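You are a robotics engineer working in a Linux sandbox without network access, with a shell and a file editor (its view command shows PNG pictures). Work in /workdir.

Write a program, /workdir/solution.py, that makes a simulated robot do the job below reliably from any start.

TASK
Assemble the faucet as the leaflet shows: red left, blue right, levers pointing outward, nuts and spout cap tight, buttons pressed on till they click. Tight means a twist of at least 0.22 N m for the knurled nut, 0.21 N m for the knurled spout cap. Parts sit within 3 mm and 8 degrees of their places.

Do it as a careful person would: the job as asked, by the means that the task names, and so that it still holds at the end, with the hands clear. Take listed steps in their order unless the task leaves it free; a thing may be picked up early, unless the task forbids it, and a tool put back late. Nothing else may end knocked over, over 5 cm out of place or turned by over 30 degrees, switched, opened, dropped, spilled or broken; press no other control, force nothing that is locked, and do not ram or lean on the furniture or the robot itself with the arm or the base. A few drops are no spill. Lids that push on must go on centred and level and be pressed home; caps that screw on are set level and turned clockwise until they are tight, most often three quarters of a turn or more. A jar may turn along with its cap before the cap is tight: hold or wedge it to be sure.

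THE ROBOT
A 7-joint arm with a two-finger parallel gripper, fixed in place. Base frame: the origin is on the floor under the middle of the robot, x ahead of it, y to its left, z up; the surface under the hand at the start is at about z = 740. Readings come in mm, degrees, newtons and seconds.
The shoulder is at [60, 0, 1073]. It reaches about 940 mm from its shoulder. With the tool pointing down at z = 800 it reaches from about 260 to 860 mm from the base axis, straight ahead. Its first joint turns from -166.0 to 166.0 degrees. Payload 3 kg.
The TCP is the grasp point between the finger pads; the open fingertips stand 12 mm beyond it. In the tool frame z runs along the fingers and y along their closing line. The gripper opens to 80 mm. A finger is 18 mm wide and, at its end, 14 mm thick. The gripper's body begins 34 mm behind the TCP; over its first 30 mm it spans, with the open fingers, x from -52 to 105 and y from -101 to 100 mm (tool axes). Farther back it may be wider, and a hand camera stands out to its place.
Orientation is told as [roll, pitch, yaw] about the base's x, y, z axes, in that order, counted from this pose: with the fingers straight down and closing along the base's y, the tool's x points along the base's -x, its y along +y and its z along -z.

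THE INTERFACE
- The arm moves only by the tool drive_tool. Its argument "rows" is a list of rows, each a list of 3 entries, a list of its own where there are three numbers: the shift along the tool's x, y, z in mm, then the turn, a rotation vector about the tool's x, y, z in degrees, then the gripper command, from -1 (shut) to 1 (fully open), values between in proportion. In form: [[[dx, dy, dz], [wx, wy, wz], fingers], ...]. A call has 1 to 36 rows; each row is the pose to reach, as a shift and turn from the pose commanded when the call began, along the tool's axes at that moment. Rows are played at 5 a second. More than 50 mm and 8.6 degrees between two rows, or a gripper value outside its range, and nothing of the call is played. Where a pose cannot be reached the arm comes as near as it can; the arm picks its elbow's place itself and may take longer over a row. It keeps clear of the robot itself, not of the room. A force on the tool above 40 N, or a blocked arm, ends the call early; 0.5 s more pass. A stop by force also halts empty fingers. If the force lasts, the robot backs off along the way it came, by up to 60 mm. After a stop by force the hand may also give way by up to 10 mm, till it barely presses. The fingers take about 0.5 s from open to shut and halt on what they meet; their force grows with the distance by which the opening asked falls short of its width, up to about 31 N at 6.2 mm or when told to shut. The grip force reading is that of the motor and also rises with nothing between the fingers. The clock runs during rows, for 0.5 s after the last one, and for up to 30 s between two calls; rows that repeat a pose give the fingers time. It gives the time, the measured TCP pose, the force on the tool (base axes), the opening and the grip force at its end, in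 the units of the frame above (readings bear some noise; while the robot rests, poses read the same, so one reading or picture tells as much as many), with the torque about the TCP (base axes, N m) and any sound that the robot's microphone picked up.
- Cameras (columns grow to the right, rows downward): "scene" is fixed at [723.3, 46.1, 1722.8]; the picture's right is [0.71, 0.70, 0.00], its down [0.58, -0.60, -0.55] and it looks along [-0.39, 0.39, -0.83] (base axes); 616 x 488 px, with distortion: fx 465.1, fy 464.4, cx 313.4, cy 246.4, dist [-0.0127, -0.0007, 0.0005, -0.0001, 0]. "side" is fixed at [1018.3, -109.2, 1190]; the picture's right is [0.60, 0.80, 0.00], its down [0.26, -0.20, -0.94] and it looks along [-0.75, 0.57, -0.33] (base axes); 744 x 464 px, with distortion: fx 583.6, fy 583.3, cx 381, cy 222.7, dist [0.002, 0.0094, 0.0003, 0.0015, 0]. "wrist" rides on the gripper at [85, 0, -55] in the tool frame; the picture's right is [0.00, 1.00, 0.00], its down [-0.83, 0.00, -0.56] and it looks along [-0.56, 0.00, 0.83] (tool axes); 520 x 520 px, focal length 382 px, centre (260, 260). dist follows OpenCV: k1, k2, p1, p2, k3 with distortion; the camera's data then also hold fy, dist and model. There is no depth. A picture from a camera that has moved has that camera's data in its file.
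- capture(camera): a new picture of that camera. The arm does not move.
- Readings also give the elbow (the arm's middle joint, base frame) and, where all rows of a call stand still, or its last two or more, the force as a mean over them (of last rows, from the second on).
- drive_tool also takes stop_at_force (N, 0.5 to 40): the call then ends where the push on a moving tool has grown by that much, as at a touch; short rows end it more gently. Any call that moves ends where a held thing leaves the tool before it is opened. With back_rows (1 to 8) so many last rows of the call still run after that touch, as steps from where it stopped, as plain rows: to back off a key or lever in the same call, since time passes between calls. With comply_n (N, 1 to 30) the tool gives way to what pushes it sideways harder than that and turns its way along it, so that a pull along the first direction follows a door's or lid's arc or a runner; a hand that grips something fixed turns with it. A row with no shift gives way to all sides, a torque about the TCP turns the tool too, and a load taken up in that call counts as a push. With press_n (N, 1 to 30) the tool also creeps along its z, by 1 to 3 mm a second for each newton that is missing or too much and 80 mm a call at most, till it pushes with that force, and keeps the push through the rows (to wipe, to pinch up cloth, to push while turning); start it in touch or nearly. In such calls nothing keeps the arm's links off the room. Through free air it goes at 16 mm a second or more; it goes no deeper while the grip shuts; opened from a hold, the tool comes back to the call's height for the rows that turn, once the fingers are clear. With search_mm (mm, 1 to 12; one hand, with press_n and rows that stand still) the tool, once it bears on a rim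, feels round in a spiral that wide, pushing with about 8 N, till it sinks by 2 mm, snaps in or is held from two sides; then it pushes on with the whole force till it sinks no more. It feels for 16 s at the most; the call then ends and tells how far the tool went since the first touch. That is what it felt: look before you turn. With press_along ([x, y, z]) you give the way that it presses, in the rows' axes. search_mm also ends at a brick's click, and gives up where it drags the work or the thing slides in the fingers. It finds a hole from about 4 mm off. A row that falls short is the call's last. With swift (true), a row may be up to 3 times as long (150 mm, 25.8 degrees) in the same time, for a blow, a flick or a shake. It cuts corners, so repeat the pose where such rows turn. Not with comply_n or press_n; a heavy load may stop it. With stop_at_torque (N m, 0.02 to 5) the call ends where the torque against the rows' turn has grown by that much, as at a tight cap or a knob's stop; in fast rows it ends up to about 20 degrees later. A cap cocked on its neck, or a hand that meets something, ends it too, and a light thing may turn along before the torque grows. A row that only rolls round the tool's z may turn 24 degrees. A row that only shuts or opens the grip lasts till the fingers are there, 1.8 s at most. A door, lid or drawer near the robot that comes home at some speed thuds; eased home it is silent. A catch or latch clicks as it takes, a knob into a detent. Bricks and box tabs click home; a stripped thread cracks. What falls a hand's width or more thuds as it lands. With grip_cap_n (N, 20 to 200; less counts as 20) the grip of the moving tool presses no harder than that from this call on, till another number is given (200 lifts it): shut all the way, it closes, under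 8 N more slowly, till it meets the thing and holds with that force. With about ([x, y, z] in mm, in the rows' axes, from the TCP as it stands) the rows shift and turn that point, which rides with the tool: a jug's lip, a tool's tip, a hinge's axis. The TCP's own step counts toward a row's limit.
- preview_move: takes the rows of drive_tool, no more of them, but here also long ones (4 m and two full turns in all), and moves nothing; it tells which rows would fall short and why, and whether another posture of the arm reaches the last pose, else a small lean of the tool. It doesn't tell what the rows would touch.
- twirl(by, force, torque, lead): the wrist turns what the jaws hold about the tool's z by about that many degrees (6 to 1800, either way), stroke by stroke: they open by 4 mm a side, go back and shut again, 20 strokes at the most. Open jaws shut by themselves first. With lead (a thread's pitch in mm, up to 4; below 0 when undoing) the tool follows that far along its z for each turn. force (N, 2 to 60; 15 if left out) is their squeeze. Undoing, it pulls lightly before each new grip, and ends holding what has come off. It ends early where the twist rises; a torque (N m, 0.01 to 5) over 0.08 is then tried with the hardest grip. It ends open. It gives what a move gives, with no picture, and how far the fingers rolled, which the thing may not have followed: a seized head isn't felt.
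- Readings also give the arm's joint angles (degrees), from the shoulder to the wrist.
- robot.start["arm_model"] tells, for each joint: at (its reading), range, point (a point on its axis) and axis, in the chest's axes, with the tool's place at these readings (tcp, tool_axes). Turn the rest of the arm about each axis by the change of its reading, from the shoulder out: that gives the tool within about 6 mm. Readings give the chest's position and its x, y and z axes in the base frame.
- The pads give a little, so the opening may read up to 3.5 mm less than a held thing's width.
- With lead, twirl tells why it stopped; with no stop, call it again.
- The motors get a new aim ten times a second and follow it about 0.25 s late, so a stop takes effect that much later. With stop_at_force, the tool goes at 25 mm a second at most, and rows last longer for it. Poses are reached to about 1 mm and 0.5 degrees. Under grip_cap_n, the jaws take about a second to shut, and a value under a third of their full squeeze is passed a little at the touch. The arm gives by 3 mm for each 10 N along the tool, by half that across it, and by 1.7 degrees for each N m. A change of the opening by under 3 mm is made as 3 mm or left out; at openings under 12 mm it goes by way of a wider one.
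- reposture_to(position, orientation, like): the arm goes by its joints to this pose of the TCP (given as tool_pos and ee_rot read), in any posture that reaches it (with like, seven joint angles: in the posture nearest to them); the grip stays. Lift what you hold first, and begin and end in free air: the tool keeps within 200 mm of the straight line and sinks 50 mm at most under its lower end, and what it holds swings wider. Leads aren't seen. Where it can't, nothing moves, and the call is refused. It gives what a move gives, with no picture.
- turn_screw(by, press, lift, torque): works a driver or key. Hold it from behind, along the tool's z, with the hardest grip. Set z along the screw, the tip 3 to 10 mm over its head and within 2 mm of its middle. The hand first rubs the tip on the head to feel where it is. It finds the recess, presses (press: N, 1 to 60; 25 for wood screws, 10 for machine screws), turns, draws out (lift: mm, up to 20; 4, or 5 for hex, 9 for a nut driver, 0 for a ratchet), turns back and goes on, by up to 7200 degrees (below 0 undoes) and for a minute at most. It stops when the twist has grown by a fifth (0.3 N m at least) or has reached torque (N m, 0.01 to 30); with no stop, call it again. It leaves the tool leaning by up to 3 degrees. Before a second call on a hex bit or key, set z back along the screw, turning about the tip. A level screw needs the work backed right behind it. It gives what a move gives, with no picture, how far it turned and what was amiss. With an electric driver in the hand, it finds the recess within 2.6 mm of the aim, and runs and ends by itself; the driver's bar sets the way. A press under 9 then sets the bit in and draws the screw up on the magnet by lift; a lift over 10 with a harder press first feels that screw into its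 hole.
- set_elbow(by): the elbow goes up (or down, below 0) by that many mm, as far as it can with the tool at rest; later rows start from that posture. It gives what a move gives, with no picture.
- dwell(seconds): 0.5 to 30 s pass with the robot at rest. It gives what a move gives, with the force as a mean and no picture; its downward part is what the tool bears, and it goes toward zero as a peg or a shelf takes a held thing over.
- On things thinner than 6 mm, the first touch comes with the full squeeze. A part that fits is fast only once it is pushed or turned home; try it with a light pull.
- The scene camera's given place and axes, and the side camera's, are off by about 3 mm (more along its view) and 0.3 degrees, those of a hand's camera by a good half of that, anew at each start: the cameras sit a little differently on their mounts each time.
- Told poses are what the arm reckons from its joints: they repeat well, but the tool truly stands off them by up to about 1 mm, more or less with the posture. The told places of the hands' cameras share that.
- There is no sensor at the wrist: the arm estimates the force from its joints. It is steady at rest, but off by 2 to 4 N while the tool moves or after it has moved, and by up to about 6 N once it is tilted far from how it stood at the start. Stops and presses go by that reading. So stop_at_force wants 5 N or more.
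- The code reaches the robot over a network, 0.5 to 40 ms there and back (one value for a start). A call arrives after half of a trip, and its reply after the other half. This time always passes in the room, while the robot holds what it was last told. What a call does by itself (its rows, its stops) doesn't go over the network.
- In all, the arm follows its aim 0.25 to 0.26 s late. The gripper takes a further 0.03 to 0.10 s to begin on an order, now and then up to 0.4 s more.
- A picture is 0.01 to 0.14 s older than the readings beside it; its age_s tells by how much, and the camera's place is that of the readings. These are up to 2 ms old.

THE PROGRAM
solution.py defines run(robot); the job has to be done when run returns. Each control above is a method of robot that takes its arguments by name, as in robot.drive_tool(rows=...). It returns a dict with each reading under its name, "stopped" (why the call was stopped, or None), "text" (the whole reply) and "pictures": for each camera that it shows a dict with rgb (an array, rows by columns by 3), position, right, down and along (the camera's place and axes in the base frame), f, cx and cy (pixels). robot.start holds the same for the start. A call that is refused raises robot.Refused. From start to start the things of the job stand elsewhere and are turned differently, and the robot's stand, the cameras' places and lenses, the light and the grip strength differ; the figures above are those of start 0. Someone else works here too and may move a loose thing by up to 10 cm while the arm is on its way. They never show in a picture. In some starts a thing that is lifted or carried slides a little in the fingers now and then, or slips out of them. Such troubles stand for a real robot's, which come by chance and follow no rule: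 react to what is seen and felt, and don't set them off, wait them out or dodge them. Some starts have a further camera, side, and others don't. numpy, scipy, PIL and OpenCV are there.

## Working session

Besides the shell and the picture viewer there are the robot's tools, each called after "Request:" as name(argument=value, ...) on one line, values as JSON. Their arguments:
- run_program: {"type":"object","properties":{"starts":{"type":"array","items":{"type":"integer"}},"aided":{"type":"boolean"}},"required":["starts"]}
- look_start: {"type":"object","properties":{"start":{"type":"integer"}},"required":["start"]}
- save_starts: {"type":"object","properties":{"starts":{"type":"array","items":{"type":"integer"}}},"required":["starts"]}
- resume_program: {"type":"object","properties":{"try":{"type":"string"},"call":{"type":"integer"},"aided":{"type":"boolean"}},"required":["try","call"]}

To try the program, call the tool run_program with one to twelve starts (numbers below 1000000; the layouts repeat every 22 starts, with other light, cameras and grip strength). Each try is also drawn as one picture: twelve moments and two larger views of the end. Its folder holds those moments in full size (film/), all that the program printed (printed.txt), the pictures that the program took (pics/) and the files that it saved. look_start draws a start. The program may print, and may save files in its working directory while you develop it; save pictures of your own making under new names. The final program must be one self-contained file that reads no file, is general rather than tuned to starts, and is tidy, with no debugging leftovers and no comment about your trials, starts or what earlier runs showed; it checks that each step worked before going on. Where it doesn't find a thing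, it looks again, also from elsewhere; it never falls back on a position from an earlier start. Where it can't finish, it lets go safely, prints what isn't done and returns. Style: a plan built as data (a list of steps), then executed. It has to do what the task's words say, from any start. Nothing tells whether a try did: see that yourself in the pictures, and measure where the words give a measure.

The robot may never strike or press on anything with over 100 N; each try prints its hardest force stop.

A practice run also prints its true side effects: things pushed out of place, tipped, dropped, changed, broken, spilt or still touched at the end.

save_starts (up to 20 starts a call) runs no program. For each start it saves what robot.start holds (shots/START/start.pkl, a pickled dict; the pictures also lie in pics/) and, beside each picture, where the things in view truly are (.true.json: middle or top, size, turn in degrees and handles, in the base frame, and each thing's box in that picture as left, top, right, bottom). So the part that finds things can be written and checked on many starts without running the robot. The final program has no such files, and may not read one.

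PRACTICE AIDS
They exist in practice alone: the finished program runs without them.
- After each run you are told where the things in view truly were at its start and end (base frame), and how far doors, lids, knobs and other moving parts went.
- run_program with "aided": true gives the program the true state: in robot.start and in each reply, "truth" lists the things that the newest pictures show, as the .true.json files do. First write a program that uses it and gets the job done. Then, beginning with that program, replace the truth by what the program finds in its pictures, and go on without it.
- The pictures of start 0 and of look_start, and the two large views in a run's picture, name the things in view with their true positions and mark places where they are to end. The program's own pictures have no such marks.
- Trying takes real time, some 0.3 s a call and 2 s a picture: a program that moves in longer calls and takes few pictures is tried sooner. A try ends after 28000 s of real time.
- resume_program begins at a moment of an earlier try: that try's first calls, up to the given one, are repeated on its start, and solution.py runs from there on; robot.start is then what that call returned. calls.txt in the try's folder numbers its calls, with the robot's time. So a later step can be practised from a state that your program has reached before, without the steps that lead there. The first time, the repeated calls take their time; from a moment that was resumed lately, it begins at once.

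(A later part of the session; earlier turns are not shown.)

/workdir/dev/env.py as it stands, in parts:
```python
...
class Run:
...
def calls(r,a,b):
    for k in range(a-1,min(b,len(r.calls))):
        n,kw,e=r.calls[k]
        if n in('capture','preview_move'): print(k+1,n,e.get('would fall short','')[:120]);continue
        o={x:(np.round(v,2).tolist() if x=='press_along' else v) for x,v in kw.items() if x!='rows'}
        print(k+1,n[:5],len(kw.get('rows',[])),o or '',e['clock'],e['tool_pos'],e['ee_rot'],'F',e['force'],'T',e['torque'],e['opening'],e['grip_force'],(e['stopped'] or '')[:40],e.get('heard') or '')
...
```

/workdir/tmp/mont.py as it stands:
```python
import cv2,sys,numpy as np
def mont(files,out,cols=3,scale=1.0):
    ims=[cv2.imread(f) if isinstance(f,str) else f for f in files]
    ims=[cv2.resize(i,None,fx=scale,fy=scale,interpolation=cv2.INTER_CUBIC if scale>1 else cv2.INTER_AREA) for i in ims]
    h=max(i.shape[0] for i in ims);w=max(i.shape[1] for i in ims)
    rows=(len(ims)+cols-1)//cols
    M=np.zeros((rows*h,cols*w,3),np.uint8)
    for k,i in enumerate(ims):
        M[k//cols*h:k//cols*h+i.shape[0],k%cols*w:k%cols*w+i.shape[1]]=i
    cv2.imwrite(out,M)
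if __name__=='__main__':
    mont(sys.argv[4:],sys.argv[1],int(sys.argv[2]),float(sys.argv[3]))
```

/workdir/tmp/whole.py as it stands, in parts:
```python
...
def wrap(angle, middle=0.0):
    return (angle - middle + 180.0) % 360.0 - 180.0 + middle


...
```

```bash
cd /workdir; cat src/f_room.py src/g_move.py src/h_survey.py
```

```text
# ---------------------------------------------------------------------------------------- room

class Thing:
    def __init__(self, kind, pose, stance=None):
        self.kind, self.shape, self.stance = kind, SHAPES[kind], stance
        self.seated = False
        self.put(pose)

    def put(self, pose):
        self.pose, self.middle = pose, carry(pose, self.shape.middle)
        corners = carry(pose, self.shape.corners)
        self.low, self.high = corners.min(0), corners.max(0)
        self.patches = {}

    def patch(self, margin):
        """Its heights on a millimetre grid, widened by the margin, and the grid's first corner."""
        corner = np.floor(self.low[:2]).astype(int) - margin - 1
        if margin not in self.patches and margin:
            disk = cv2.getStructuringElement(cv2.MORPH_ELLIPSE, (2 * margin + 1,) * 2)
            self.patches[margin] = cv2.dilate(np.pad(self.patch(0)[0], margin), disk)
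        elif margin not in self.patches:
            heights = np.zeros(np.ceil(self.high[:2]).astype(int) + 2 - corner, np.float32)
            for solid in self.shape.solids:
                cells = carry(self.pose, solid.corners)[:, :2] - corner
                i, j = lattice(*map(np.arange, cells.min(0).astype(int), cells.max(0) + 1)).astype(int).T
                heights[i, j] = np.maximum(heights[i, j], solid.tops(self.pose, corner + np.column_stack([i, j])))
            self.patches[0] = heights
        return self.patches[margin], corner


class Relief:
    """How high the things stand, seen from above and widened by a margin."""
    HALF = 1500

    def __init__(self, things, margin, floor=TABLE_Z):
        self.floor = floor
        self.heights = np.zeros((2 * self.HALF,) * 2, np.float32)
        for thing in things:
            patch, (i, j) = thing.patch(margin)
            window = self.heights[i + self.HALF:, j + self.HALF:][:patch.shape[0], :patch.shape[1]]
            np.maximum(window, patch[:window.shape[0], :window.shape[1]], out=window)

    def depth(self, points):
        """How far each point lies under it."""
        cells = np.clip(points[..., :2] + self.HALF + 0.5, 0, 2 * self.HALF - 1).astype(int)
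        return np.maximum(self.heights[cells[..., 0], cells[..., 1]], self.floor) - points[..., 2]


@lru_cache(maxsize=16)
def relief_of(placed_things, margin, floor):
    return Relief([thing for thing, _ in placed_things], margin, floor)


def deck_guesses(view):
    """Poses of the deck, best first, that put one of its brass fittings on a brass patch."""
    middles, areas = view.blobs("brass", 5)
    spots = view.on_plane(middles[np.argsort(-areas)], TABLE_Z + DECK_HEIGHT + 13) - 13 * UP
    guesses = []
    for spot in spots[abs(np.hypot(*spots[:, :2].T) - 600) < 300][:12]:
        poses = [frame(spot, bearing(spot) - 90 + angle) for angle in span(60, 3)]
        shifts = lattice(span(112, 4), span(16, 4), [0])
        guesses.append(max((sweep(DECK_FROM_AFAR, [pose], [view], shifts @ pose[:3, :3].T) for pose in poses),
                           key=by_mark))
    return sorted(guesses, key=by_mark, reverse=True)


def find_leaflet(deck, views):
    shifts = lattice(span(250, 5), span(140, 5), [0]) @ deck[:3, :3].T
    _, pose = sweep(LEAFLET, yawed(deck @ frame((0, 220, -DECK_HEIGHT)), span(24, 2)), views, shifts)
    pose = fit(LEAFLET, pose, views, [5, 5, 0, 0, 0, 2])
    return marks_of(LEAFLET, pose, views)[0], pose
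# ---------------------------------------------------------------------------- moving and looking

TALLEST_LOOSE = TABLE_Z + 90
MOST_STRAIN = 2.8


class Mover:
    """Takes the hand, and what it holds, from place to place without touching what is known."""

    def __init__(self, robot):
        self.arm = Arm(robot)
        self.deck = self.leaflet = self.work_area = None
        self.loose = []
        self.held = self.grip = None

    def things(self, but=None):
        return [thing for thing in (self.deck, self.leaflet, *self.loose) if thing not in (None, but, self.held)]

    def relief(self, margin, but=None, floor=TABLE_Z):
        return relief_of(tuple((thing, thing.pose.tobytes()) for thing in self.things(but)), margin, floor)

    def rise(self, poses, opening, margin, but=None, floor=TABLE_Z, load=(), tucked=False):
        """How far each pose has to rise for the arm to pass over the things, widened by the margin.

        Tucked fingers may be under the rim of the deck."""
        relief, fingers = self.relief(margin, but, floor), riding(poses, finger_skin(round(opening)))
        depths = [relief.depth(fingers), relief.depth(riding(poses, BODY_SKIN)) + 2,
                  self.relief(22, but).depth(self.arm.link_points(poses)) + 5,
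                  relief.depth(riding(poses, np.reshape(load, (-1, 3))))]
        if tucked:
            x, y, z = np.moveaxis(carry(inverse(self.deck.pose), fingers), -1, 0)
            depths[0][(abs(x) < 130) & (abs(y) > 22) & (abs(y - 6.5) < 53.5 + margin) & (z < -20)] = -1
        return np.concatenate(depths, 1).max(1)

    def routes(self, goal):
        """Ways to the goal, the easiest first, that turn as the last joint allows."""
        start, shoulder = self.arm.pose, self.arm.shoulder
        first, last = tool_angles(start), tool_angles(goal)
        swing = wrap(bearing(goal[:3, 3] - shoulder) - bearing(start[:3, 3] - shoulder))
        unwinding = self.arm.reading["joint angles"][6] - posture_for(shoulder, goal[None]).twist[0]
        last[0] = wrap(last[0], first[0] + swing + unwinding)
        count = int(max(np.linalg.norm(goal[:3, 3] - start[:3, 3]) / 32, np.abs(last - first).max() / 6)) + 2
        routes = []
        for ease in (0.0, 0.4, 0.8):
            route = []
            for share in np.linspace(0, 1, count):
                origin = start[:3, 3] + share * (goal[:3, 3] - start[:3, 3])
                angles = first + share * (last - first)
                pull = ease * np.sin(np.pi * share)
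                outward = (origin - shoulder) * [1, 1, 0]
                route.append(tool_frame(origin + pull * (540 * unit(outward) - outward),
                                        angles[0], *(1 - pull) * angles[1:]))
            routes.append(self.raised(np.array(route)))
        return sorted(routes, key=lambda poses: max(self.arm.strain(poses).max(), 0.5))

    def raised(self, route):
        """The route, as high as it has to be, with one rise and one fall."""
        load = carry(inverse(self.grip.grasp), self.held.shape.corners[::3]) if self.held else ()
        needed = route[:, 2, 3] + np.maximum(self.rise(route, self.arm.opening, 22, None, TALLEST_LOOSE, load) + 12, 0)
        route[:, 2, 3] = np.minimum(np.maximum.accumulate(needed), np.maximum.accumulate(needed[::-1])[::-1])
        route[:, 2, 3] = maximum_filter1d(route[:, 2, 3], 5)
        return route

    def way_to(self, goal, then=()):
        """Waypoints to the goal, if the arm can follow them and then the further poses."""
        for route in self.routes(goal)[:2]:
            way = [route[0], *route, route[-1], goal]
            if self.arm.can_follow(way + list(then)):
                return way
        return None

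    def go(self, way, step=45.0):
        stop = self.arm.follow(way, step=min(step, 36) if self.held else step)
        if stop:
            raise Trouble(f"the arm was stopped on its way: {stop}")

    def go_to_one_of(self, goals, then=lambda index: ()):
        """Goes to the first goal that the arm can reach, if need be from a fresh posture, and tells which."""
        for fresh in (False, True):
            if fresh and len(goals):
                self.refresh_posture(goals[0])
            for index, goal in enumerate(goals):
                way = self.way_to(goal, then(index))
                if way:
                    self.go(way)
                    return index
        return None

    def rise_to(self, height):
        self.arm.follow([shifted(self.arm.pose, max(height - self.arm.pose[2, 3], 0) * UP)], step=35)

    def refresh_posture(self, goal):
        """Goes by the joints to an easy pose, high up and facing the goal."""
        azimuth = float(np.clip(bearing(goal[:3, 3] - self.arm.shoulder), -100, 100))
        self.rise_to(1120)
        origin = self.arm.shoulder + 460 * towards(azimuth) + 50 * UP
        self.arm.reposture(tool_frame(origin, azimuth), like=[azimuth, -10, 0, 110, 0, 80, -45])

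    def viewpoints(self, target, distance, slants=(0, 12, 24, 36), liked=0.0, yaws=span(179, 15), but=None):
        """The easiest poses from which the wrist camera has the target in the middle of its picture."""
        choices = lattice(yaws, slants)
        poses = np.array([tool_frame((0, 0, 0), yaw, CAMERA_SLANT - slant) for yaw, slant in choices])
        cameras = poses @ self.arm.mount
        eyes = target - distance * cameras[:, :3, 2]
        poses[:, :3, 3] = eyes - cameras[:, :3, 3]
        strain = self.arm.strain(poses)
        twist = posture_for(self.arm.shoulder, poses).twist - self.arm.reading["joint angles"][6]
        cost = 3 * strain + abs(choices[:, 1] - liked) / 15 + abs(twist) / 120
        free = (strain < 0.8) & (self.rise(poses, 80.0, 14) < -12)
        found = []
        for index in np.argsort(cost):
            around = target + lattice([-14, 14], [-14, 14], [0]) + 35 * unit(eyes[index] - target)
            if free[index] and len(found) < 3 and not any(
                    thing.shape.hides(thing.pose, eyes[index], around).any() for thing in self.things(but)):
                found.append(poses[index])
        return found

    def look(self, target, distance, **wishes):
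        """A list of one view of the target, or of none where the hand cannot get a sight of it."""
        for farther in (0, 50, 120):
            if self.go_to_one_of(self.viewpoints(target, distance + farther, **wishes)) is not None:
                return [self.arm.photograph()]
        return []
class Surveyor(Mover):
    """Finds the deck, what stands round it, and the parts."""

    def find_deck(self):
        """From the fixed camera if it can; else it swings the arm and looks again, with the hand's too."""
        arm = self.arm
        views = [View(arm.robot.start["pictures"]["scene"])]
        heading = bearing(arm.pose[:3, 3])
        for swing in (-40, 40, -80, 80, 0):
            for view in views:
                for mark, guess in deck_guesses(view)[:2]:
                    if mark > 0.4 and self.confirm_deck(guess):
                        return
            azimuth = np.clip(heading + swing, -110, 110)
            self.go_to_one_of([tool_frame(480 * towards(azimuth) + 1150 * UP, azimuth)])
            views = [arm.photograph(), arm.fixed_view()]
        raise Trouble("the deck was not found")

    def confirm_deck(self, guess):
        views = self.look(guess[:3, 3], 400)
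        mark, pose = sweep(DECK, yawed(guess, span(4, 1)), views, level_shifts(30, 1.5))
        if mark >= 0.3:
            self.deck = Thing("deck", fit(DECK, pose, views, [3, 3, 0, 0, 0, 1]))
        return mark >= 0.3

    def find_leaflet(self):
        for attempt in range(3):
            views = [self.arm.fixed_view()]
            mark, pose = find_leaflet(self.deck.pose, views)
            if mark < 0.35:
                views = self.look(carry(self.deck.pose, [100 * (attempt - 1), 220, 0]), 480, liked=20)
                mark, pose = find_leaflet(self.deck.pose, views)
            if mark >= 0.35:
                self.leaflet = Thing("leaflet", pose)
                return

    def calibrate(self):
        """Looks at the deck from all round, near and far, to place both it and the wrist camera."""
        deck, views = self.deck.pose, []
        for turn, x, distance, slant in ((-90, -102, 180, 34), (-90, 0, 300, 0), (0, 102, 180, 34), (0, -102, 190, 5),
                                         (90, -102, 180, 34), (90, 102, 190, 5), (180, 102, 180, 34),
                                         (180, 0, 300, 10)):
            views += self.look(carry(deck, [x, -10, 13]), distance, slants=(slant, 20), liked=slant,
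                               yaws=bearing(deck[:3, 3]) + turn + span(30, 10), but=self.deck)
        deck, self.arm.mount = fit_deck_and_mount(deck, self.arm.mount, views)
        self.deck.put(frame(deck[:3, 3], bearing(deck[:3, 0])))
        if marks_of(DECK, self.deck.pose, views)[0] < 0.5:
            raise Trouble("the pictures of the deck do not agree")

    def missing(self):
        counts = {kind: count - sum(thing.kind == kind for thing in self.loose) for kind, count in COUNTS.items()}
        return {kind: count for kind, count in counts.items() if count > 0}

    def find_missing(self, views, middles):
        """Searches the table round the middles for the things that are not accounted for."""
        covers = [carry(self.deck.pose, DECK_TOP)]
        covers += [carry(self.leaflet.pose, LEAFLET.corners)] if self.leaflet else []
        cells = busy_cells(middles, [view.without(covers) for view in views])
        for kind, count in self.missing().items():
            self.loose += search(kind, count, cells, views, self.things())

    def survey(self):
        """Looks over the whole table, and once more from other places if something is missing."""
        views = []
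        for front, back, first in ((-150, 130, 450), (-90, 80, 360)):
            row = np.arange(-first, first + 1, 180)
            for x, y in [(x, front) for x in row] + [(x, back) for x in row[::-1]]:
                views += self.look(carry(self.deck.pose, [x, y, -DECK_HEIGHT]), 400, slants=(0, 12, 24, 36, 48))
            self.find_missing(views, carry(self.deck.pose, lattice(span(650, CELL), span(360, CELL), [-DECK_HEIGHT])))
            if not self.missing():
                return

    def take_stock(self):
        self.find_deck()
        self.find_leaflet()
        self.calibrate()
        self.survey()
        middles = np.array([thing.middle[:2] for thing in self.things()], np.float32)
        self.work_area = cv2.convexHull(middles)

    def hunt(self, part):
        """Looks for the part round where it last was, then everywhere."""
        self.loose.remove(part)
        before, views = list(self.loose), []
        spot = part.middle * [1, 1, 0] + TABLE_Z * UP
        for turn in (-60, 60):
            views += self.look(spot, 330, yaws=bearing(spot) + turn + span(50, 10), liked=12)
        self.find_missing(views, spot + level_shifts(150, CELL))
        if part.kind in self.missing():
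            self.survey()
        found = [thing for thing in self.loose if thing.kind == part.kind and thing not in before]
        self.loose = [thing for thing in self.loose if thing not in found[:1]] + [part]
        if not found:
            raise Trouble(f"the {part.kind} was not found")
        part.stance = found[0].stance
        part.put(found[0].pose)

    def recognise(self, part, views):
        """Whether the views show the part at about its place. If so its pose is bettered."""
        others = self.things(part)
        angles = span(9, 3) if part.stance.doubt[5] and part.stance.doubt[3] < 1 else [0]
        _, pose = sweep(part.shape, yawed(part.pose, angles), views, level_shifts(6, 0.75), others)
        pose = fit(part.shape, pose, views, part.stance.doubt, others, reaches=(6, 4, 3, 2, 1.5, 1.5))
        mark = marks_of(part.shape, pose, views, others=others)[0]
        if mark >= FAINT:
            part.put(pose)
        return mark >= FAINT
```

```bash
cd /workdir; cat src/i_grasp.py src/j_handle.py src/e_parts.py
```

```text
# ------------------------------------------------------------------------------------- grasping

# A way to take a part: the TCP and the two ends of the line that the pads touch, as (x, z) in the
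# part's frame; the hand's yaws there and its rolls about that line; the width between the pads; a cost.
Pinch = namedtuple("Pinch", "at line yaws rolls width cost")


def upright_pinch(z, low, high, width, yaws=(0,), cost=0.0, x=0.0):
    return Pinch((x, z), ((x, low), (x, high)), yaws, [0], width, cost)


CARTRIDGE_PINCHES = [upright_pinch(67, 52, 72, 8, (0, 90)), upright_pinch(50, 31, 52, 12.5, range(0, 180, 15), 1.0)]
PINCHES = {
    "ring": [upright_pinch(4.5, 0.5, 7.6, 54)],
    "nut": [upright_pinch(20, 1, 19, 41)],
    "bell": [upright_pinch(26, 1, 24, 48.5)],
    "lever": [upright_pinch(15, 1, 16.7, 27, (0, 180)),
              upright_pinch(15, 1, 16.7, 27, [yaw + more for yaw in (0, 180) for more in span(66, 6) if more], 0.3),
              upright_pinch(14, 8, 14, 72, (90, 270), 1.2, x=22.5)],
    "spout": [Pinch((31, 31), ((24, 25.6), (38, 31)), (0, 180), (0, -12, 12, -24, 24), 17, 0.0)],
    "cap": [upright_pinch(13, 1, 13, 30)],
    "rod": [upright_pinch(83, 74, 83, 14)],
    "red cartridge": CARTRIDGE_PINCHES, "blue cartridge": CARTRIDGE_PINCHES,
    "red button": [upright_pinch(6, 1, 9.7, 19)], "blue button": [upright_pinch(6, 1, 9.7, 19)],
}
SLACK, FINGER_GAP = 12.0, 1.2

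Grip = namedtuple("Grip", "cost tool grasp width opening pull")


def symmetries(kind):
    """The turns that leave a part looking the same."""
    step = 360 if kind in ("lever", "spout") else 180 if "cartridge" in kind else 10
    return np.array([frame(yaw=yaw) for yaw in range(0, 360, step)])


def grips_on(part):
    """Ways to take the part as it lies, in groups that hold it alike."""
    turned_poses = part.pose @ symmetries(part.kind)
    for pinch in PINCHES[part.kind]:
        ends = np.array([[x, 0, z] for x, z in pinch.line])
        line, opening = np.linspace(*ends, 20), min(pinch.width + SLACK, 80)
        corners = np.vstack([lattice(*box) for box in finger_boxes(opening)])
        for yaw, pitch, roll in lattice(pinch.yaws, range(-180, 180, 5), pinch.rolls):
            grasp = turned(tool_frame((pinch.at[0], 0, pinch.at[1]), yaw, pitch), roll * unit(ends[1] - ends[0]), ends[0])
            tools = turned_poses @ grasp
            poses = turned_poses[(tools[:, 2, 2] < -0.38) & (abs(tools[:, 2, 1]) < 0.06 + abs(roll) / 50)]
            if not len(poses):
                continue
            tool = poses[0] @ grasp
            lift = max(part.low[2] + FINGER_GAP - carry(tool, corners)[:, 2].min(), 0)
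            for aside in (0, -3.5, 3.5, -6.5, 6.5):
                moved = grasp @ frame((lift * UP + aside * unit(np.cross(tool[:3, 1], UP))) @ tool[:3, :3])
                x, _, z = carry(inverse(moved), line).T
                touch = np.mean((abs(x) < 8.5) & (z > -7) & (z < 11.7)) * np.linalg.norm(ends[1] - ends[0])
                if touch >= 3.4:
                    cost = tilt_of(tool @ FINGERS_DOWN) / 70 + abs(roll) / 30 + (aside / 5) ** 2 + 2 / touch
                    yield Grip(pinch.cost + cost, poses @ moved, moved, pinch.width, opening, np.zeros(3))


def fouls(shape, grasp, width):
    """Whether more than the pads would touch the part."""
    points = carry(grasp, np.vstack([finger_skin(width + 2.5, 2.5), BODY_SKIN + 1.5 * UP]))
    points = points[np.linalg.norm(points - shape.middle, axis=1) < shape.radius + 1]
    return any((solid.distance(points) < 0.4).any() for solid in shape.solids)
class Handler(Surveyor):
    """Picks parts up and sets them down."""

    def effort(self, poses, opening, but=None, drop=0.0, tucked=False):
        """What it costs to stand at each pose, or up to drop above it, and how far above that is."""
        lifts = np.maximum(self.rise(poses, opening, 3, but, tucked=tucked), 0)
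        costs = np.full(len(poses), np.inf)
        free = lifts <= drop
        if free.any():
            poses = np.array([shifted(pose, lift * UP) for pose, lift in zip(poses[free], lifts[free])])
            strain = self.arm.strain(poses)
            cramped = sum(self.rise(poses, opening, margin, but, tucked=tucked) > 6 for margin in (7, 13))
            costs[free] = np.where(strain > MOST_STRAIN, np.inf, 3 * strain + 0.4 * cramped + 0.04 * lifts[free])
        return costs, lifts

    def releases(self, part, grip, goals, drop):
        """Costs and poses of the hand for letting go of the part at or just over a goal, the easiest first."""
        tools = np.concatenate([goal @ symmetries(part.kind) @ grip.grasp for goal in goals])
        tools = tools[tools[:, 2, 2] < -0.3]
        costs, lifts = self.effort(tools, grip.width + 8, part, drop) if len(tools) else ([], [])
        return [(costs[k], shifted(tools[k], lifts[k] * UP)) for k in np.argsort(costs) if np.isfinite(costs[k])]

    def pulls(self, part):
        """Tells for shifts of the part whether it can be lifted after them; and the lengths worth trying."""
        corners, rim = carry(part.pose, part.shape.corners[::2]), Relief([self.deck], 2, 0)
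        near = part.low[2] < TABLE_Z + 5 and Relief([self.deck], 20, 0).depth(corners).max() > 0
        return lambda pull: not near or rim.depth(corners + pull).max() < 0, (0, 30, -30)[:3 if near else 1]

    def approaches(self, part, group, liftable, reaches):
        """The grips of a group that are in the clear: from above, or from the side under the deck's rim."""
        tools = group.tool[self.rise(group.tool, group.opening, 3, part, tucked=len(reaches) > 1) <= 0]
        for reach in reaches if len(tools) else ():
            pulls = reach * unit(np.cross(tools[:, :3, 1], UP))
            costs = self.effort(tools, group.opening, part, tucked=bool(reach))[0]
            costs += abs(posture_for(self.arm.shoulder, tools).twist - self.arm.reading["joint angles"][6]) / 600
            for k in [k for k in np.argsort(costs) if np.isfinite(costs[k]) and liftable(pulls[k])][:4]:
                way = np.array([shifted(tools[k], share * pulls[k]) for share in (1, 0.5)])
                if not reach or (self.rise(way[:1], group.opening, 1)[0] <= 0 and
                                 self.rise(way, group.opening, 1, tucked=True).max() <= 0):
                    yield group._replace(cost=group.cost + costs[k] + abs(reach) / 50, tool=tools[k], pull=pulls[k])

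    def grips_for(self, part, goals, drop):
        """Unlike grips with which the part can be both taken and put at a goal, the easiest first."""
        groups, found, pulls = list(grips_on(part)), [], self.pulls(part)
        strains = self.arm.strain(np.concatenate([group.tool for group in groups]))
        strains = np.minimum.reduceat(strains, np.cumsum([0] + [len(group.tool) for group in groups[:-1]]))
        for least, group in sorted(((group.cost + 3 * strain, group) for group, strain in zip(groups, strains)
                                    if strain <= MOST_STRAIN), key=by_mark):
            if least > min((grip.cost for grip in found), default=np.inf) + (0 if len(found) > 8 else 1.5):
                break
            grips = list(self.approaches(part, group, *pulls))
            if grips and not fouls(part.shape, group.grasp, group.width):
                for cost, _ in self.releases(part, group, goals, drop)[:1]:
                    found += [grip._replace(cost=grip.cost + cost) for grip in grips]
        chosen = []
        for grip in sorted(found, key=by_mark):
            if len(chosen) < 8 and all(np.linalg.norm(difference(grip.tool, other.tool)[1]) > 9 for other in chosen):
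                chosen.append(grip)
        return chosen

    def inspect(self, part):
        """Views of the part from close by; it is looked for if it is no longer there."""
        for _ in range(3):
            views = self.look(part.middle, 170, liked=18, but=part)
            if not views or self.recognise(part, views):
                return views
            self.hunt(part)
        raise Trouble(f"the {part.kind} is not where it seemed to be")

    def pick(self, part, views, grips):
        """Takes the part with the first of the grips that the arm can reach. Tells whether there was one."""
        arm = self.arm
        hovers = [shifted(grip.tool, grip.pull + max(part.high[2] + 30 - grip.tool[2, 3], 42) * UP) for grip in grips]
        index = self.go_to_one_of(hovers, lambda index: [grips[index].tool])
        if index is None:
            return False
        grip, before = grips[index], part.pose
        arm.open(max(grip.opening, 50))
        close = arm.photograph()
        if not self.recognise(part, [close]):
            raise Trouble(f"the {part.kind} is gone from under the hand")
        if np.linalg.norm(part.pose[:3, 3] - before[:3, 3]) > 4:
            raise Trouble(f"the {part.kind} has moved")
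        part.put(fit(part.shape, part.pose, [close, *views], part.stance.doubt, self.things(part)))
        tool = part.pose @ inverse(before) @ grip.tool
        arm.fingers = grip.opening / 40 - 1
        self.go([shifted(tool, grip.pull + (max(part.high[2] - tool[2, 3], 0) + 17) * UP)] * 2)
        stop = arm.follow([shifted(tool, grip.pull), tool], step=4, stop_at_force=8)
        if stop and np.linalg.norm(arm.pose[:3, 3] - tool[:3, 3]) > 2.5:
            raise Trouble(f"the fingers met something on their way to the {part.kind}")
        if not stop:
            arm.settle(tool, 0.8)
        arm.open(0)
        self.held, self.grip = part, grip
        self.feel_load()
        self.go([shifted(arm.pose, step) for step in (4 * UP, grip.pull + 6 * UP, grip.pull + 25 * UP)], step=12)
        self.go([shifted(arm.pose, 25 * UP)])
        return True

    def feel_load(self):
        if not -4 < self.arm.opening - self.grip.width < 2.5:
            raise Trouble(f"the fingers stand at {self.arm.opening:.0f} mm, so they do not hold the {self.held.kind}")

    def check_grasp(self):
        """Sees how the part really sits in the fingers."""
        part, view = self.held, self.arm.photograph()
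        self.feel_load()
        pose = fit(part.shape, view.tool @ inverse(self.grip.grasp), [view], (1.5, 0.4, 1.5, 0.3, 3, 0.3),
                   pivot=view.tool, reaches=(8, 6, 4, 3, 2, 2))
        self.grip = self.grip._replace(grasp=inverse(pose) @ view.tool)
        return marks_of(part.shape, pose, [view])[0]

    def held_pose(self, tool=None):
        return (self.arm.pose if tool is None else tool) @ inverse(self.grip.grasp)

    def let_go(self):
        arm = self.arm
        self.held.put(self.held_pose())
        self.held = None
        arm.open(self.grip.width + 8)
        self.go([shifted(arm.pose, 10 * UP), shifted(arm.pose, 40 * UP)])

    def bring(self, goals, entry, drop):
        """Takes the held part to just above the height of entry. Gives the hand's pose for letting go."""
        part = self.held
        releases = [pose for _, pose in self.releases(part, self.grip, goals, drop)[:6]]
        heights = [entry - carry(self.held_pose(pose), part.shape.corners)[:, 2].min() for pose in releases]
        index = self.go_to_one_of([shifted(pose, (height + 14) * UP) for pose, height in zip(releases, heights)],
                                  lambda index: [releases[index]])
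        if index is None:
            raise Trouble(f"the {part.kind} cannot be put there as it is held")
        meant = self.held_pose(releases[index])
        self.check_grasp()
        release = meant @ self.grip.grasp
        self.arm.settle(shifted(release, (heights[index] + 4) * UP))
        return release

    def lower(self, release):
        """Goes down to the pose, by feel. Tells how far above it the hand was held up."""
        stop = self.arm.follow([shifted(release, -0.5 * UP)], step=3, stop_at_force=7)
        self.feel_load()
        return self.arm.pose[2, 3] - release[2, 3] if stop else 0.0

    def free_spots(self, part):
        """Open places on the table, between the things that stand on it, at an easy reach."""
        spots = carry(self.deck.pose, lattice(span(450, 25), span(250, 25), [-DECK_HEIGHT]))
        spots = spots[[cv2.pointPolygonTest(self.work_area, tuple(spot[:2]), True) > 25 for spot in spots]]
        room = sum(self.relief(margin, part).depth(spots) < 1 for margin in (45, 70, 100, 130))
        cost = abs(np.linalg.norm((spots - self.arm.shoulder)[:, :2], axis=1) - 560) / 60 - room
        chosen = []
        for k in np.argsort(cost):
            if room[k] and len(chosen) < 3 and all(np.linalg.norm(spots[k] - spot) > 80 for spot in chosen):
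                chosen.append(spots[k])
        return chosen

    def resting_poses(self, part, stance):
        """Poses for the part in that stance at the open places, clear of the other things."""
        yaws = [0] if len(stance.yaws) == 1 else range(0, 360, 45)
        poses = [frame(spot, yaw) @ stance.poses[0] for spot in self.free_spots(part) for yaw in yaws]
        relief = self.relief(15, part, 0)
        return [pose for pose in poses if relief.depth(carry(pose, part.shape.corners)).max() < 0]

    def put_down(self, goals, stance):
        part = self.held
        self.lower(self.bring(goals, TABLE_Z, 2.0))
        self.let_go()
        part.stance = stance
# ------------------------------------------------------------------------------- finding things

COUNTS = {"nut": 2, "ring": 3, "bell": 2, "red cartridge": 1, "blue cartridge": 1, "red button": 1,
          "blue button": 1, "spout": 1, "lever": 2, "cap": 1, "tray": 1, "rod": 1}

# A way for a thing to rest: its poses about the spot where its round core is sought, that core,
# the yaws to try, and the spread of its pose along and about its own axes.
Stance = namedtuple("Stance", "kind poses core yaws doubt")
LEVEL, UPRIGHT, LOOSE = (3, 3, 0.3, 0, 0, 0), (3, 3, 0.3, 0, 0, 6), (3, 3, 3, 4, 4, 4)


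def cartridge_stances(colour):
    kind = f"{colour} cartridge"
    standing = Shape(SHAPES[kind].solids[:2], [circle(10, 30), circle(3, 80)])
    body = Shape([lathed([(9, 3), (12, 10), (9, 17)], colour)])
    lying = [frame((-15, 0, 10), pitch=90) @ frame(yaw=90)]
    return [Stance(kind, [frame(), frame(6 * UP)], standing, range(0, 180, 10), (3, 3, 1, 0.5, 0.5, 8)),
            Stance(kind, lying, body, range(0, 360, 6), (3, 0.3, 3, 0.5, 4, 0))]


STANCES = [
    *[Stance(kind, [frame()], SHAPES[kind], [0], LEVEL)
      for kind in ("ring", "nut", "bell", "cap", "red button", "blue button")],
    Stance("lever", [frame()], Shape([LEVER_HUB], [circle(12.15, 18)]), range(0, 360, 4), UPRIGHT),
    *cartridge_stances("red"), *cartridge_stances("blue"),
    Stance("spout", [frame(top * UP, pitch=pitch) @ frame(-46 * UP) for top, pitch in ((50.5, 18.5), (52, 2))],
           Shape([lathed([(18.5, 49), (17.1, 51)])], [circle(16.8, 51), circle(8.2, 51)]), range(0, 360, 4), LOOSE),
    Stance("tray", [frame((25.5, -65, 0)), frame((-29.5, -65, 0))], Shape([lathed([(10.5, 18.4), (10.5, 18.5)])]),
           range(0, 360, 3), (3, 3, 0, 0, 0, 2)),
    Stance("rod", [frame(6 * UP)], Shape([lathed([(4.5, 75), (7, 80), (7, 89), (4.5, 94)])], [circle(4.5, 94)]),
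           [0], (2, 2, 0.5, 1.5, 1.5, 0)),
]
CELL = 36.0
FAINT, CLEAR = 0.3, 0.45


def stances_of(kind):
    return [stance for stance in STANCES if stance.kind == kind]


def views_of(point, views, most=4):
    """The views that show the point, the steepest first."""
    showing = [view for view in views if view.shows(point + lattice([-10, 10], [-10, 10], [0])).sum() >= 3]
    return sorted(showing, key=lambda view: unit(point - view.eye)[2])[:most]


def busy_cells(middles, views):
    """Those of the cells where something stands out from the wood, each with its views."""
    cells = []
    for middle in middles:
        near = views_of(middle, views, 3)
        around = middle + level_shifts(CELL / 2, 9, (10, 45))
        if near and np.median([sample(view.busy, view.project(around)).max() for view in near]) > 0.06:
            cells.append((middle, near))
    return cells


def core_peaks(stance, cells, taken):
    """The best spot for the stance's core in each cell, best first, away from what is known."""
    peaks, relief = [], Relief(taken, 3)
    for middle, views in cells:
        shifts = level_shifts(CELL / 2, 2.0)
        shifts = shifts[relief.depth(middle + shifts + stance.core.middle) < -3]
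        if len(shifts):
            peaks.append(sweep(stance.core, [frame(middle)], views, shifts))
    kept = []
    for mark, pose in sorted(peaks, key=by_mark, reverse=True):
        if mark > 0.1 and all(np.linalg.norm(pose[:3, 3] - other[:3, 3]) > 15 for other in kept):
            kept.append(pose)
    return kept


def settle_stance(stance, spot, views, others):
    """The mark and the thing, if its core is at about this spot."""
    shape = SHAPES[stance.kind]
    views = views_of(spot[:3, 3] + stance.core.middle, views)
    poses = [spot @ frame(yaw=yaw) @ pose for yaw in stance.yaws for pose in stance.poses]
    _, pose = sweep(shape, poses, views[:2] if len(poses) > 50 else views, level_shifts(4.5, 1.5))
    thing = Thing(stance.kind, fit(shape, pose, views, stance.doubt, others), stance)
    return marks_of(shape, thing.pose, views, others=others)[0], thing


def overlap(first, second):
    def pokes(one, other):
        middles = carry(inverse(other.pose) @ one.pose, [solid.middle for solid in one.shape.solids])
        return any((solid.distance(middles) < 0).any() for solid in other.shape.solids)

    return pokes(first, second) or pokes(second, first)


def search(kind, wanted, cells, views, known):
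    """Up to so many things of a kind that the views show in the cells, besides the known ones."""
    taken = [thing for thing in known if "tray" not in (kind, thing.kind) or thing.kind in ("deck", "leaflet")]
    found = []

    def best(least):
        chosen = []
        for mark, thing in sorted(found, key=by_mark, reverse=True):
            if mark >= least and not any(overlap(thing, other) for other in chosen + taken):
                chosen.append(thing)
        return chosen[:wanted]

    for stance in STANCES:
        if stance.kind == kind and len(best(CLEAR)) < wanted:
            for tries, spot in enumerate(core_peaks(stance, cells, taken)[:wanted + 7]):
                found.append(settle_stance(stance, spot, views, known))
                if len(best(CLEAR)) == wanted and (tries > wanted or len(stance.yaws) > 1):
                    break
    return best(FAINT)
```

```bash
cd /workdir; cat dev/env.py; for s in 0 12 14 16 17 2 5 20; do echo "== $s"; ls -la runs/014_start$s | head -12; wc -l runs/014_start$s/calls.txt; done
```

```text
import glob,sys,pickle,json,time
sys.path.insert(0,'/workdir/tmp');sys.path.insert(0,'/workdir/dev')
from mont import mont
def source():
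    parts=[open(f).read().strip('\n') for f in sorted(glob.glob('/workdir/src/*.py'))]
    return '\n\n\n'.join(parts)+'\n'
open('/workdir/tmp/whole.py','w').write(source())
exec(compile(source(),'/workdir/tmp/whole.py','exec'))
np.set_printoptions(suppress=True,precision=2,linewidth=200)
def oldview(run,name,mount):
    p=pickle.load(open(f'/workdir/runs/{run}_start0/{name}.pkl','rb'))
    T=np.eye(4);T[:3,:3]=p['R'];T[:3,3]=p['tool_pos']
    return View(p,T,mount,p.get('opening',80))
def overlay(view,items,centre=None,half=70,size=350,others=()):
    uv0=view.project(centre) if centre is not None else np.array([260,260.])
    s=size/(2*half)
    M=np.array([[s,0,size/2-s*uv0[0]],[0,s,size/2-s*uv0[1]]])
    im=cv2.warpAffine((255*(view.rgb[...,::-1]/255.)**0.75).astype(np.uint8),M,(size,size),flags=cv2.INTER_CUBIC)
    for shape,pose in items:
        sk=shape.sketch(pose,view,7*view.pixel_size(pose[:3,3])/s,others)
        for u in view.project(sk.points)@M[:,:2].T+M[:,2]:
            if abs(u).max()<5000: cv2.circle(im,(int(u[0]*16),int(u[1]*16)),12,(0,255,0),-1,cv2.LINE_AA,4)
    return im
def angles(p): return Rotation.from_matrix(p[:3,:3]).as_euler('ZYX',degrees=True)
class Run:
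    def __init__(s,name):
        s.dir=sorted(glob.glob(f'/workdir/runs/{name}'))[-1]
        s.L=pickle.load(open(s.dir+'/log.pkl','rb'));s.calls=s.L['calls'];s.cache={}
        s.state=s.L.get('state');s.mount=s.state['mount'] if s.state else CAMERA_MOUNT
        s.start=int(s.dir.split('start')[-1])
    def view(s,k,mount=None):
        i,tool,op=s.L['views'][k];p=dict(s.calls[i][2]['pic']);p['rgb']=cv2.imdecode(p['rgb'],1)
        v=View(p,tool,s.mount if mount is None else mount,op);v.index=i;v.truth=s.calls[i][2].get('truth');return v
    def at(s,call):
        ks=[k for k,v in enumerate(s.L['views']) if v[0]<call];return s.view(ks[-1])
    def thing(s,kind): return [t[1] for t in s.state['things'] if t[0]==kind][0]
def bgr(v): return v.rgb[...,::-1].copy()
def rpose(e): r,p,y=e['ee_rot'];return tool_frame(e['tool_pos'],y,p,r)
def calls(r,a,b):
    for k in range(a-1,min(b,len(r.calls))):
        n,kw,e=r.calls[k]
        if n in('capture','preview_move'): print(k+1,n,e.get('would fall short','')[:120]);continue
        o={x:(np.round(v,2).tolist() if x=='press_along' else v) for x,v in kw.items() if x!='rows'}
        print(k+1,n[:5],len(kw.get('rows',[])),o or '',e['clock'],e['tool_pos'],e['ee_rot'],'F',e['force'],'T',e['torque'],e['opening'],e['grip_force'],(e['stopped'] or '')[:40],e.get('heard') or '')
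NAMES={'base ring':'ring','knurled nut':'nut','bell cover':'bell','lever handle':'lever','knurled spout cap':'cap','lift rod':'rod','parts board':'tray'}
def true_pose(o):
    kind=NAMES.get(o['name'],o['name']);c=np.array(o['centre'],float)
    yaw=o['yaw']+(-90 if kind in('spout','red cartridge','blue cartridge') else 0)
    p=frame(yaw=yaw,pitch=o['tilt'] if kind=='spout' else 0)
    if 'cartridge' in kind and o['tilt']>60: p=frame(yaw=o['yaw']-90,pitch=90)@frame(yaw=90)
    return kind,shifted(p,c-carry(p,SHAPES[kind].middle))
class FakeRobot:
    def __init__(s,start): s.start=start
def offline(layout):
    from truth import things as truths
    S=pickle.load(open(f'/workdir/shots/{layout}/start.pkl','rb'));j=Fitter(FakeRobot(S));v=View(S['pictures']['scene'])
    import os
    f=f'/workdir/tmp/deck{layout}.pkl'
    if not os.path.exists(f):
        d=deck_guesses(v)[0][1];pickle.dump((d,find_leaflet(d,[v])[1]),open(f,'wb'))
    d,l=pickle.load(open(f,'rb'));j.deck=Thing('deck',d);j.leaflet=Thing('leaflet',l)
    j.loose=[Thing(*true_pose(o)) for o in truths(layout) if NAMES.get(o['name'],o['name']) in PINCHES]
    j.work_area=cv2.convexHull(np.array([t.middle[:2] for t in j.things()],np.float32))
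    for t in j.loose: t.stance=[s for s in STANCES if s.kind==t.kind][int(tilt_of(t.pose)>60)]
    return j
== 0
total 96
drwxr-xr-x  4 agent agent  4096 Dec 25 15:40 .
drwxr-xr-x 30 agent agent  4096 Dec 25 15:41 ..
drwxr-xr-x  2 agent agent  4096 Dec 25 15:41 .link
drwxr-xr-x  2 agent agent  4096 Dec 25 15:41 pics
-rw-r--r--  1 agent agent     0 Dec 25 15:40 printed.txt
-rw-r--r--  1 agent agent 79882 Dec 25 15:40 solution.py
== 12
total 96
drwxr-xr-x  4 agent agent  4096 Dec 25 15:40 .
drwxr-xr-x 30 agent agent  4096 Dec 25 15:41 ..
drwxr-xr-x  2 agent agent  4096 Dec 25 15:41 .link
drwxr-xr-x  2 agent agent  4096 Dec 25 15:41 pics
-rw-r--r--  1 agent agent     0 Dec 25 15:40 printed.txt
-rw-r--r--  1 agent agent 79882 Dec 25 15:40 solution.py
== 14
total 96
drwxr-xr-x  4 agent agent  4096 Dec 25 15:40 .
drwxr-xr-x 30 agent agent  4096 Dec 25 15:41 ..
drwxr-xr-x  2 agent agent  4096 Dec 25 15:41 .link
drwxr-xr-x  2 agent agent  4096 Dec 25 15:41 pics
-rw-r--r--  1 agent agent     0 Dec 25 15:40 printed.txt
-rw-r--r--  1 agent agent 79882 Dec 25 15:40 solution.py
== 16
total 96
drwxr-xr-x  4 agent agent  4096 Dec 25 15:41 .
drwxr-xr-x 30 agent agent  4096 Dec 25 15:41 ..
drwxr-xr-x  2 agent agent  4096 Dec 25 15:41 .link
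drwxr-xr-x  2 agent agent  4096 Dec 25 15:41 pics
-rw-r--r--  1 agent agent     0 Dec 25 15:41 printed.txt
-rw-r--r--  1 agent agent 79882 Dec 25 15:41 solution.py
== 17
total 96
drwxr-xr-x  4 agent agent  4096 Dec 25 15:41 .
drwxr-xr-x 30 agent agent  4096 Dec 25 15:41 ..
drwxr-xr-x  2 agent agent  4096 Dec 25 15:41 .link
drwxr-xr-x  2 agent agent  4096 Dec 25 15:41 pics
-rw-r--r--  1 agent agent     0 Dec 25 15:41 printed.txt
-rw-r--r--  1 agent agent 79882 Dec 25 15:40 solution.py
== 2
total 38444
drwxr-xr-x  4 agent agent     4096 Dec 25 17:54 .
drwxr-xr-x 30 agent agent     4096 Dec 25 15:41 ..
-rw-r--r--  1 agent agent   125556 Jan  1  1970 calls.txt
drwxr-xr-x  2 agent agent     4096 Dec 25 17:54 film
-rw-r--r--  1 agent agent  1318952 Jan  1  1970 film.png
-rw-r--r--  1 agent agent 37768357 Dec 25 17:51 log.pkl
drwxr-xr-x  2 agent agent     4096 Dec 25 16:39 pics
-rw-r--r--  1 agent agent    41725 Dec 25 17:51 printed.txt
-rw-r--r--  1 agent agent    79882 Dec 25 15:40 solution.py
5107 runs/014_start2/calls.txt
== 5
total 32900
drwxr-xr-x  4 agent agent     4096 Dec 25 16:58 .
drwxr-xr-x 30 agent agent     4096 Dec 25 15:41 ..
-rw-r--r--  1 agent agent    73009 Jan  1  1970 calls.txt
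drwxr-xr-x  2 agent agent     4096 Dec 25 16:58 film
-rw-r--r--  1 agent agent  1386181 Jan  1  1970 film.png
-rw-r--r--  1 agent agent 32098767 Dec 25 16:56 log.pkl
drwxr-xr-x  2 agent agent     4096 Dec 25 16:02 pics
-rw-r--r--  1 agent agent    22871 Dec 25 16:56 printed.txt
-rw-r--r--  1 agent agent    79882 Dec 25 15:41 solution.py
3005 runs/014_start5/calls.txt
== 20
total 41164
drwxr-xr-x  4 agent agent     4096 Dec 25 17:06 .
drwxr-xr-x 30 agent agent     4096 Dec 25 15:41 ..
-rw-r--r--  1 agent agent    80249 Jan  1  1970 calls.txt
drwxr-xr-x  2 agent agent     4096 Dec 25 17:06 film
-rw-r--r--  1 agent agent  1486039 Jan  1  1970 film.png
-rw-r--r--  1 agent agent 40452937 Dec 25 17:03 log.pkl
drwxr-xr-x  2 agent agent     4096 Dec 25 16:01 pics
-rw-r--r--  1 agent agent    24368 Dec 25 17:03 printed.txt
-rw-r--r--  1 agent agent    79882 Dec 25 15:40 solution.py
3297 runs/014_start20/calls.txtwc: runs/014_start0/calls.txt: No such file or directory
wc: runs/014_start12/calls.txt: No such file or directory
wc: runs/014_start14/calls.txt: No such file or directory
wc: runs/014_start16/calls.txt: No such file or directory
wc: runs/014_start17/calls.txt: No such file or directory
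```

```bash
cd /workdir; cat > tmp/t1.py <<'E'
from env import *
for name in ('014_start2','014_start5','014_start20'):
    r=Run(name)
    print('=====',name)
    n=0;tot=0
    for k,(c,kw,e) in enumerate(r.calls):
        if 'stop_at_torque' in kw:
            prev=[x for x in r.calls[:k] if 'ee_rot' in x[2]][-1][2]
            turn=wrap(prev['ee_rot'][2]-e['ee_rot'][2]);tot+=turn
            print(k+1,len(kw['rows']),round(turn),round(tot),'T0',prev['torque'][2],'T',e['torque'][2],'F',e['force'],e['opening'],e['grip_force'],(e['stopped'] or '')[:70]);n+=1
            if n>22: break
E
cd dev; OMP_NUM_THREADS=1 PYTHONPATH=. python3 ../tmp/t1.py
```

```text
Traceback (most recent call last):
  File "/workdir/dev/../tmp/t1.py", line 1, in <module>
    from env import *
  File "/workdir/dev/env.py", line 3, in <module>
    from mont import mont
  File "/workdir/tmp/mont.py", line 1, in <module>
    import cv2,sys,numpy as np
ModuleNotFoundError: No module named 'cv2'
```

```bash
cd /workdir; echo $PYTHONPATH; cp tmp/t1.py dev/q.py; cd dev; OMP_NUM_THREADS=1 python3 q.py
```

```text
===== 014_start2
274 22 110 110 T0 0.05 T -0.03 F [3.0, -3.8, 1.2] 40.6 38.7 
275 2 10 120 T0 -0.03 T -0.12 F [3.8, -3.0, -0.1] 40.6 39.1 
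280 22 106 226 T0 0.02 T -0.17 F [0.5, -0.9, -0.7] 40.3 38.6 
281 3 15 240 T0 -0.17 T -0.25 F [1.9, -2.9, -0.6] 40.3 39.9 
287 22 110 350 T0 0.04 T -0.23 F [4.2, -5.7, 0.0] 40.3 39.0 
288 2 10 360 T0 -0.23 T -0.22 F [1.0, -4.6, -0.2] 40.3 38.9 
293 22 110 470 T0 -0.01 T -0.18 F [1.4, 1.4, -0.8] 40.3 39.2 
294 2 10 480 T0 -0.18 T -0.09 F [2.9, 3.7, 0.7] 40.3 39.4 
299 22 110 590 T0 -0.12 T -0.26 F [1.2, -0.2, 0.5] 40.3 38.8 
300 2 11 600 T0 -0.26 T -0.03 F [1.1, 3.5, -1.2] 40.3 38.9 
305 22 110 710 T0 0.09 T -0.14 F [0.7, 0.9, -1.9] 40.3 39.3 
306 2 11 721 T0 -0.14 T -0.07 F [-1.0, 1.6, -4.3] 40.3 39.3 
311 22 110 831 T0 0.01 T -0.18 F [3.2, -4.3, 0.8] 40.3 39.0 
312 2 9 840 T0 -0.18 T -0.09 F [2.2, -4.3, 0.7] 40.3 39.2 
317 22 106 946 T0 0.05 T -0.26 F [-2.9, -1.2, 0.3] 40.3 39.3 
318 3 15 960 T0 -0.26 T -0.29 F [-2.0, -0.5, 1.2] 40.3 38.8 
324 22 110 1071 T0 0.21 T -0.14 F [1.3, -4.3, 1.2] 40.3 39.5 
325 2 10 1081 T0 -0.14 T -0.11 F [-1.8, -7.8, 2.9] 40.3 39.6 
331 22 30 1110 T0 0.05 T -0.29 F [1.6, -1.9, 2.4] 39.3 39.0 stopped in row 9: the torque grew by the amount asked; the commanded p
335 22 1 1111 T0 0.66 T -0.16 F [0.2, -0.4, 1.2] 39.3 38.9 stopped in row 2: the torque grew by the amount asked; the commanded p
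339 22 1 1112 T0 -0.24 T 0.01 F [0.5, 1.3, 0.7] 39.3 38.8 stopped in row 2: the torque grew by the amount asked; the commanded p
343 22 1 1113 T0 0.29 T 0.17 F [0.0, 0.9, 0.5] 39.3 39.0 stopped in row 2: the torque grew by the amount asked; the commanded p
347 22 2 1115 T0 0.45 T 0.04 F [-0.5, -2.4, 1.2] 39.3 38.8 stopped in row 2: the torque grew by the amount asked; the commanded p
===== 014_start5
279 16 80 80 T0 -0.51 T 0.1 F [-1.2, 2.4, 0.9] 39.8 34.5 stopped in row 16: the torque grew by the amount asked; the commanded 
283 16 80 160 T0 -0.56 T -0.33 F [-1.4, 2.3, 0.0] 40.5 35.2 
288 16 80 240 T0 -0.31 T -0.27 F [0.4, 0.8, -0.8] 40.0 35.4 
292 16 80 320 T0 -0.46 T -0.37 F [-4.1, 2.6, -1.2] 40.0 35.1 
296 16 80 400 T0 -0.43 T -0.32 F [-2.4, 1.3, 0.9] 40.5 35.1 
300 16 80 480 T0 -0.41 T -0.31 F [-2.7, 4.0, -0.1] 39.8 35.5 
304 16 80 560 T0 -0.26 T -0.45 F [-3.0, 3.5, -0.5] 40.0 35.3 
308 16 80 640 T0 -0.39 T -0.24 F [-3.4, 4.9, -0.6] 40.5 35.1 
313 16 79 719 T0 -0.25 T -0.3 F [1.9, 0.8, 0.5] 39.8 35.3 
317 16 80 799 T0 -0.28 T -0.2 F [-1.7, 0.3, -0.7] 40.2 35.0 
321 16 16 815 T0 -0.73 T -0.33 F [-0.4, 3.2, 1.3] 40.5 34.8 stopped in row 5: the torque grew by the amount asked; the commanded p
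327 16 80 895 T0 -0.24 T -0.3 F [-0.9, -1.5, 2.2] 39.8 35.0 
331 16 80 975 T0 -0.26 T -0.15 F [-4.3, 4.6, -0.4] 40.5 35.2 
335 16 80 1055 T0 -0.57 T -0.39 F [-2.1, 2.0, 0.5] 40.0 35.0 
339 16 44 1100 T0 -0.51 T -0.72 F [-1.0, 2.6, 0.3] 39.5 35.4 stopped in row 10: the torque grew by the amount asked; the commanded 
343 16 23 1122 T0 -0.18 T -0.28 F [-3.3, 3.3, 0.8] 39.5 35.1 stopped in row 7: the torque grew by the amount asked; the commanded p
347 17 0 1123 T0 -0.43 T -0.62 F [-0.7, 1.4, 2.0] 40.0 34.8 stopped in row 2: the torque grew by the amount asked; the commanded p
351 16 0 1123 T0 -0.02 T -0.13 F [-1.3, 0.9, 1.9] 40.0 35.3 stopped in row 2: the torque grew by the amount asked; the commanded p
355 17 1 1124 T0 -0.32 T -0.63 F [-1.8, 2.1, 2.7] 40.0 34.6 stopped in row 2: the torque grew by the amount asked; the commanded p
359 17 0 1124 T0 0.08 T -0.51 F [-1.6, 0.3, 2.7] 40.0 34.6 stopped in row 2: the torque grew by the amount asked; the commanded p
363 16 1 1125 T0 -0.13 T -0.43 F [-1.8, 0.5, 3.6] 40.2 35.3 stopped in row 2: the torque grew by the amount asked; the commanded p
367 17 1 1126 T0 0.18 T -0.62 F [-3.0, 1.7, 0.9] 40.2 34.7 stopped in row 2: the torque grew by the amount asked; the commanded p
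371 16 1 1127 T0 -0.2 T -0.41 F [-2.6, 0.4, 2.0] 40.0 34.4 stopped in row 2: the torque grew by the amount asked; the commanded p
===== 014_start20
328 22 110 110 T0 -0.13 T -0.15 F [-0.9, -5.0, -1.4] 39.8 32.1 
329 2 10 120 T0 -0.15 T -0.12 F [0.1, -1.6, -1.5] 39.6 31.8 
334 22 110 230 T0 -0.11 T -0.1 F [-3.3, -1.1, -0.7] 39.6 32.3 
335 2 10 240 T0 -0.1 T -0.09 F [-2.7, 1.4, 0.3] 39.6 31.6 
340 22 110 350 T0 -0.06 T -0.09 F [-2.2, -2.9, -0.9] 39.5 31.3 
341 2 10 360 T0 -0.09 T -0.1 F [-2.9, -1.2, -3.4] 39.5 32.0 
347 22 110 470 T0 -0.23 T -0.14 F [-2.7, -3.6, 1.8] 39.5 32.3 
348 2 10 480 T0 -0.14 T -0.07 F [-1.9, -1.7, 0.9] 39.6 31.6 
354 18 30 509 T0 -0.07 T -0.27 F [3.7, -2.7, 0.4] 39.6 32.1 
358 22 110 620 T0 -0.14 T -0.04 F [-3.4, -1.9, -0.2] 39.5 32.0 
359 2 10 629 T0 -0.04 T 0.03 F [-4.2, -3.3, -3.7] 39.5 31.7 
364 22 109 739 T0 -0.16 T -0.03 F [-3.5, -3.8, -0.9] 39.8 31.9 
365 2 10 749 T0 -0.03 T -0.13 F [-2.3, -5.2, -3.6] 39.8 32.3 
371 22 110 859 T0 -0.26 T -0.22 F [-2.3, 1.9, 0.8] 39.8 31.4 
372 2 10 868 T0 -0.22 T -0.15 F [-1.7, 2.4, -2.5] 39.8 32.3 
377 22 111 979 T0 -0.27 T 0.02 F [-1.2, 3.0, -1.3] 39.8 31.9 
378 2 10 989 T0 0.02 T -0.18 F [-3.3, -2.9, 0.5] 39.8 31.9 
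386 22 105 1094 T0 -0.24 T -0.18 F [0.1, 0.1, -1.7] 39.3 30.8 stopped in row 22: the torque grew by the amount asked; the commanded 
390 22 22 1117 T0 -0.47 T -0.85 F [1.0, 4.3, 1.8] 39.3 28.2 stopped in row 7: the torque grew by the amount asked; the commanded p
395 22 0 1117 T0 0.11 T 0.15 F [1.1, -1.5, 0.3] 40.2 32.2 stopped in row 2: the torque grew by the amount asked; the commanded p
399 19 7 1124 T0 -0.44 T 0.43 F [-1.4, -2.2, 0.9] 40.5 32.2 stopped in row 6: the torque grew by the amount asked; the commanded p
435 22 106 1230 T0 -0.07 T -0.16 F [1.1, -3.4, -1.0] 40.5 32.3 
436 3 15 1244 T0 -0.16 T -0.03 F [2.2, -4.2, -1.7] 40.5 31.5 
```

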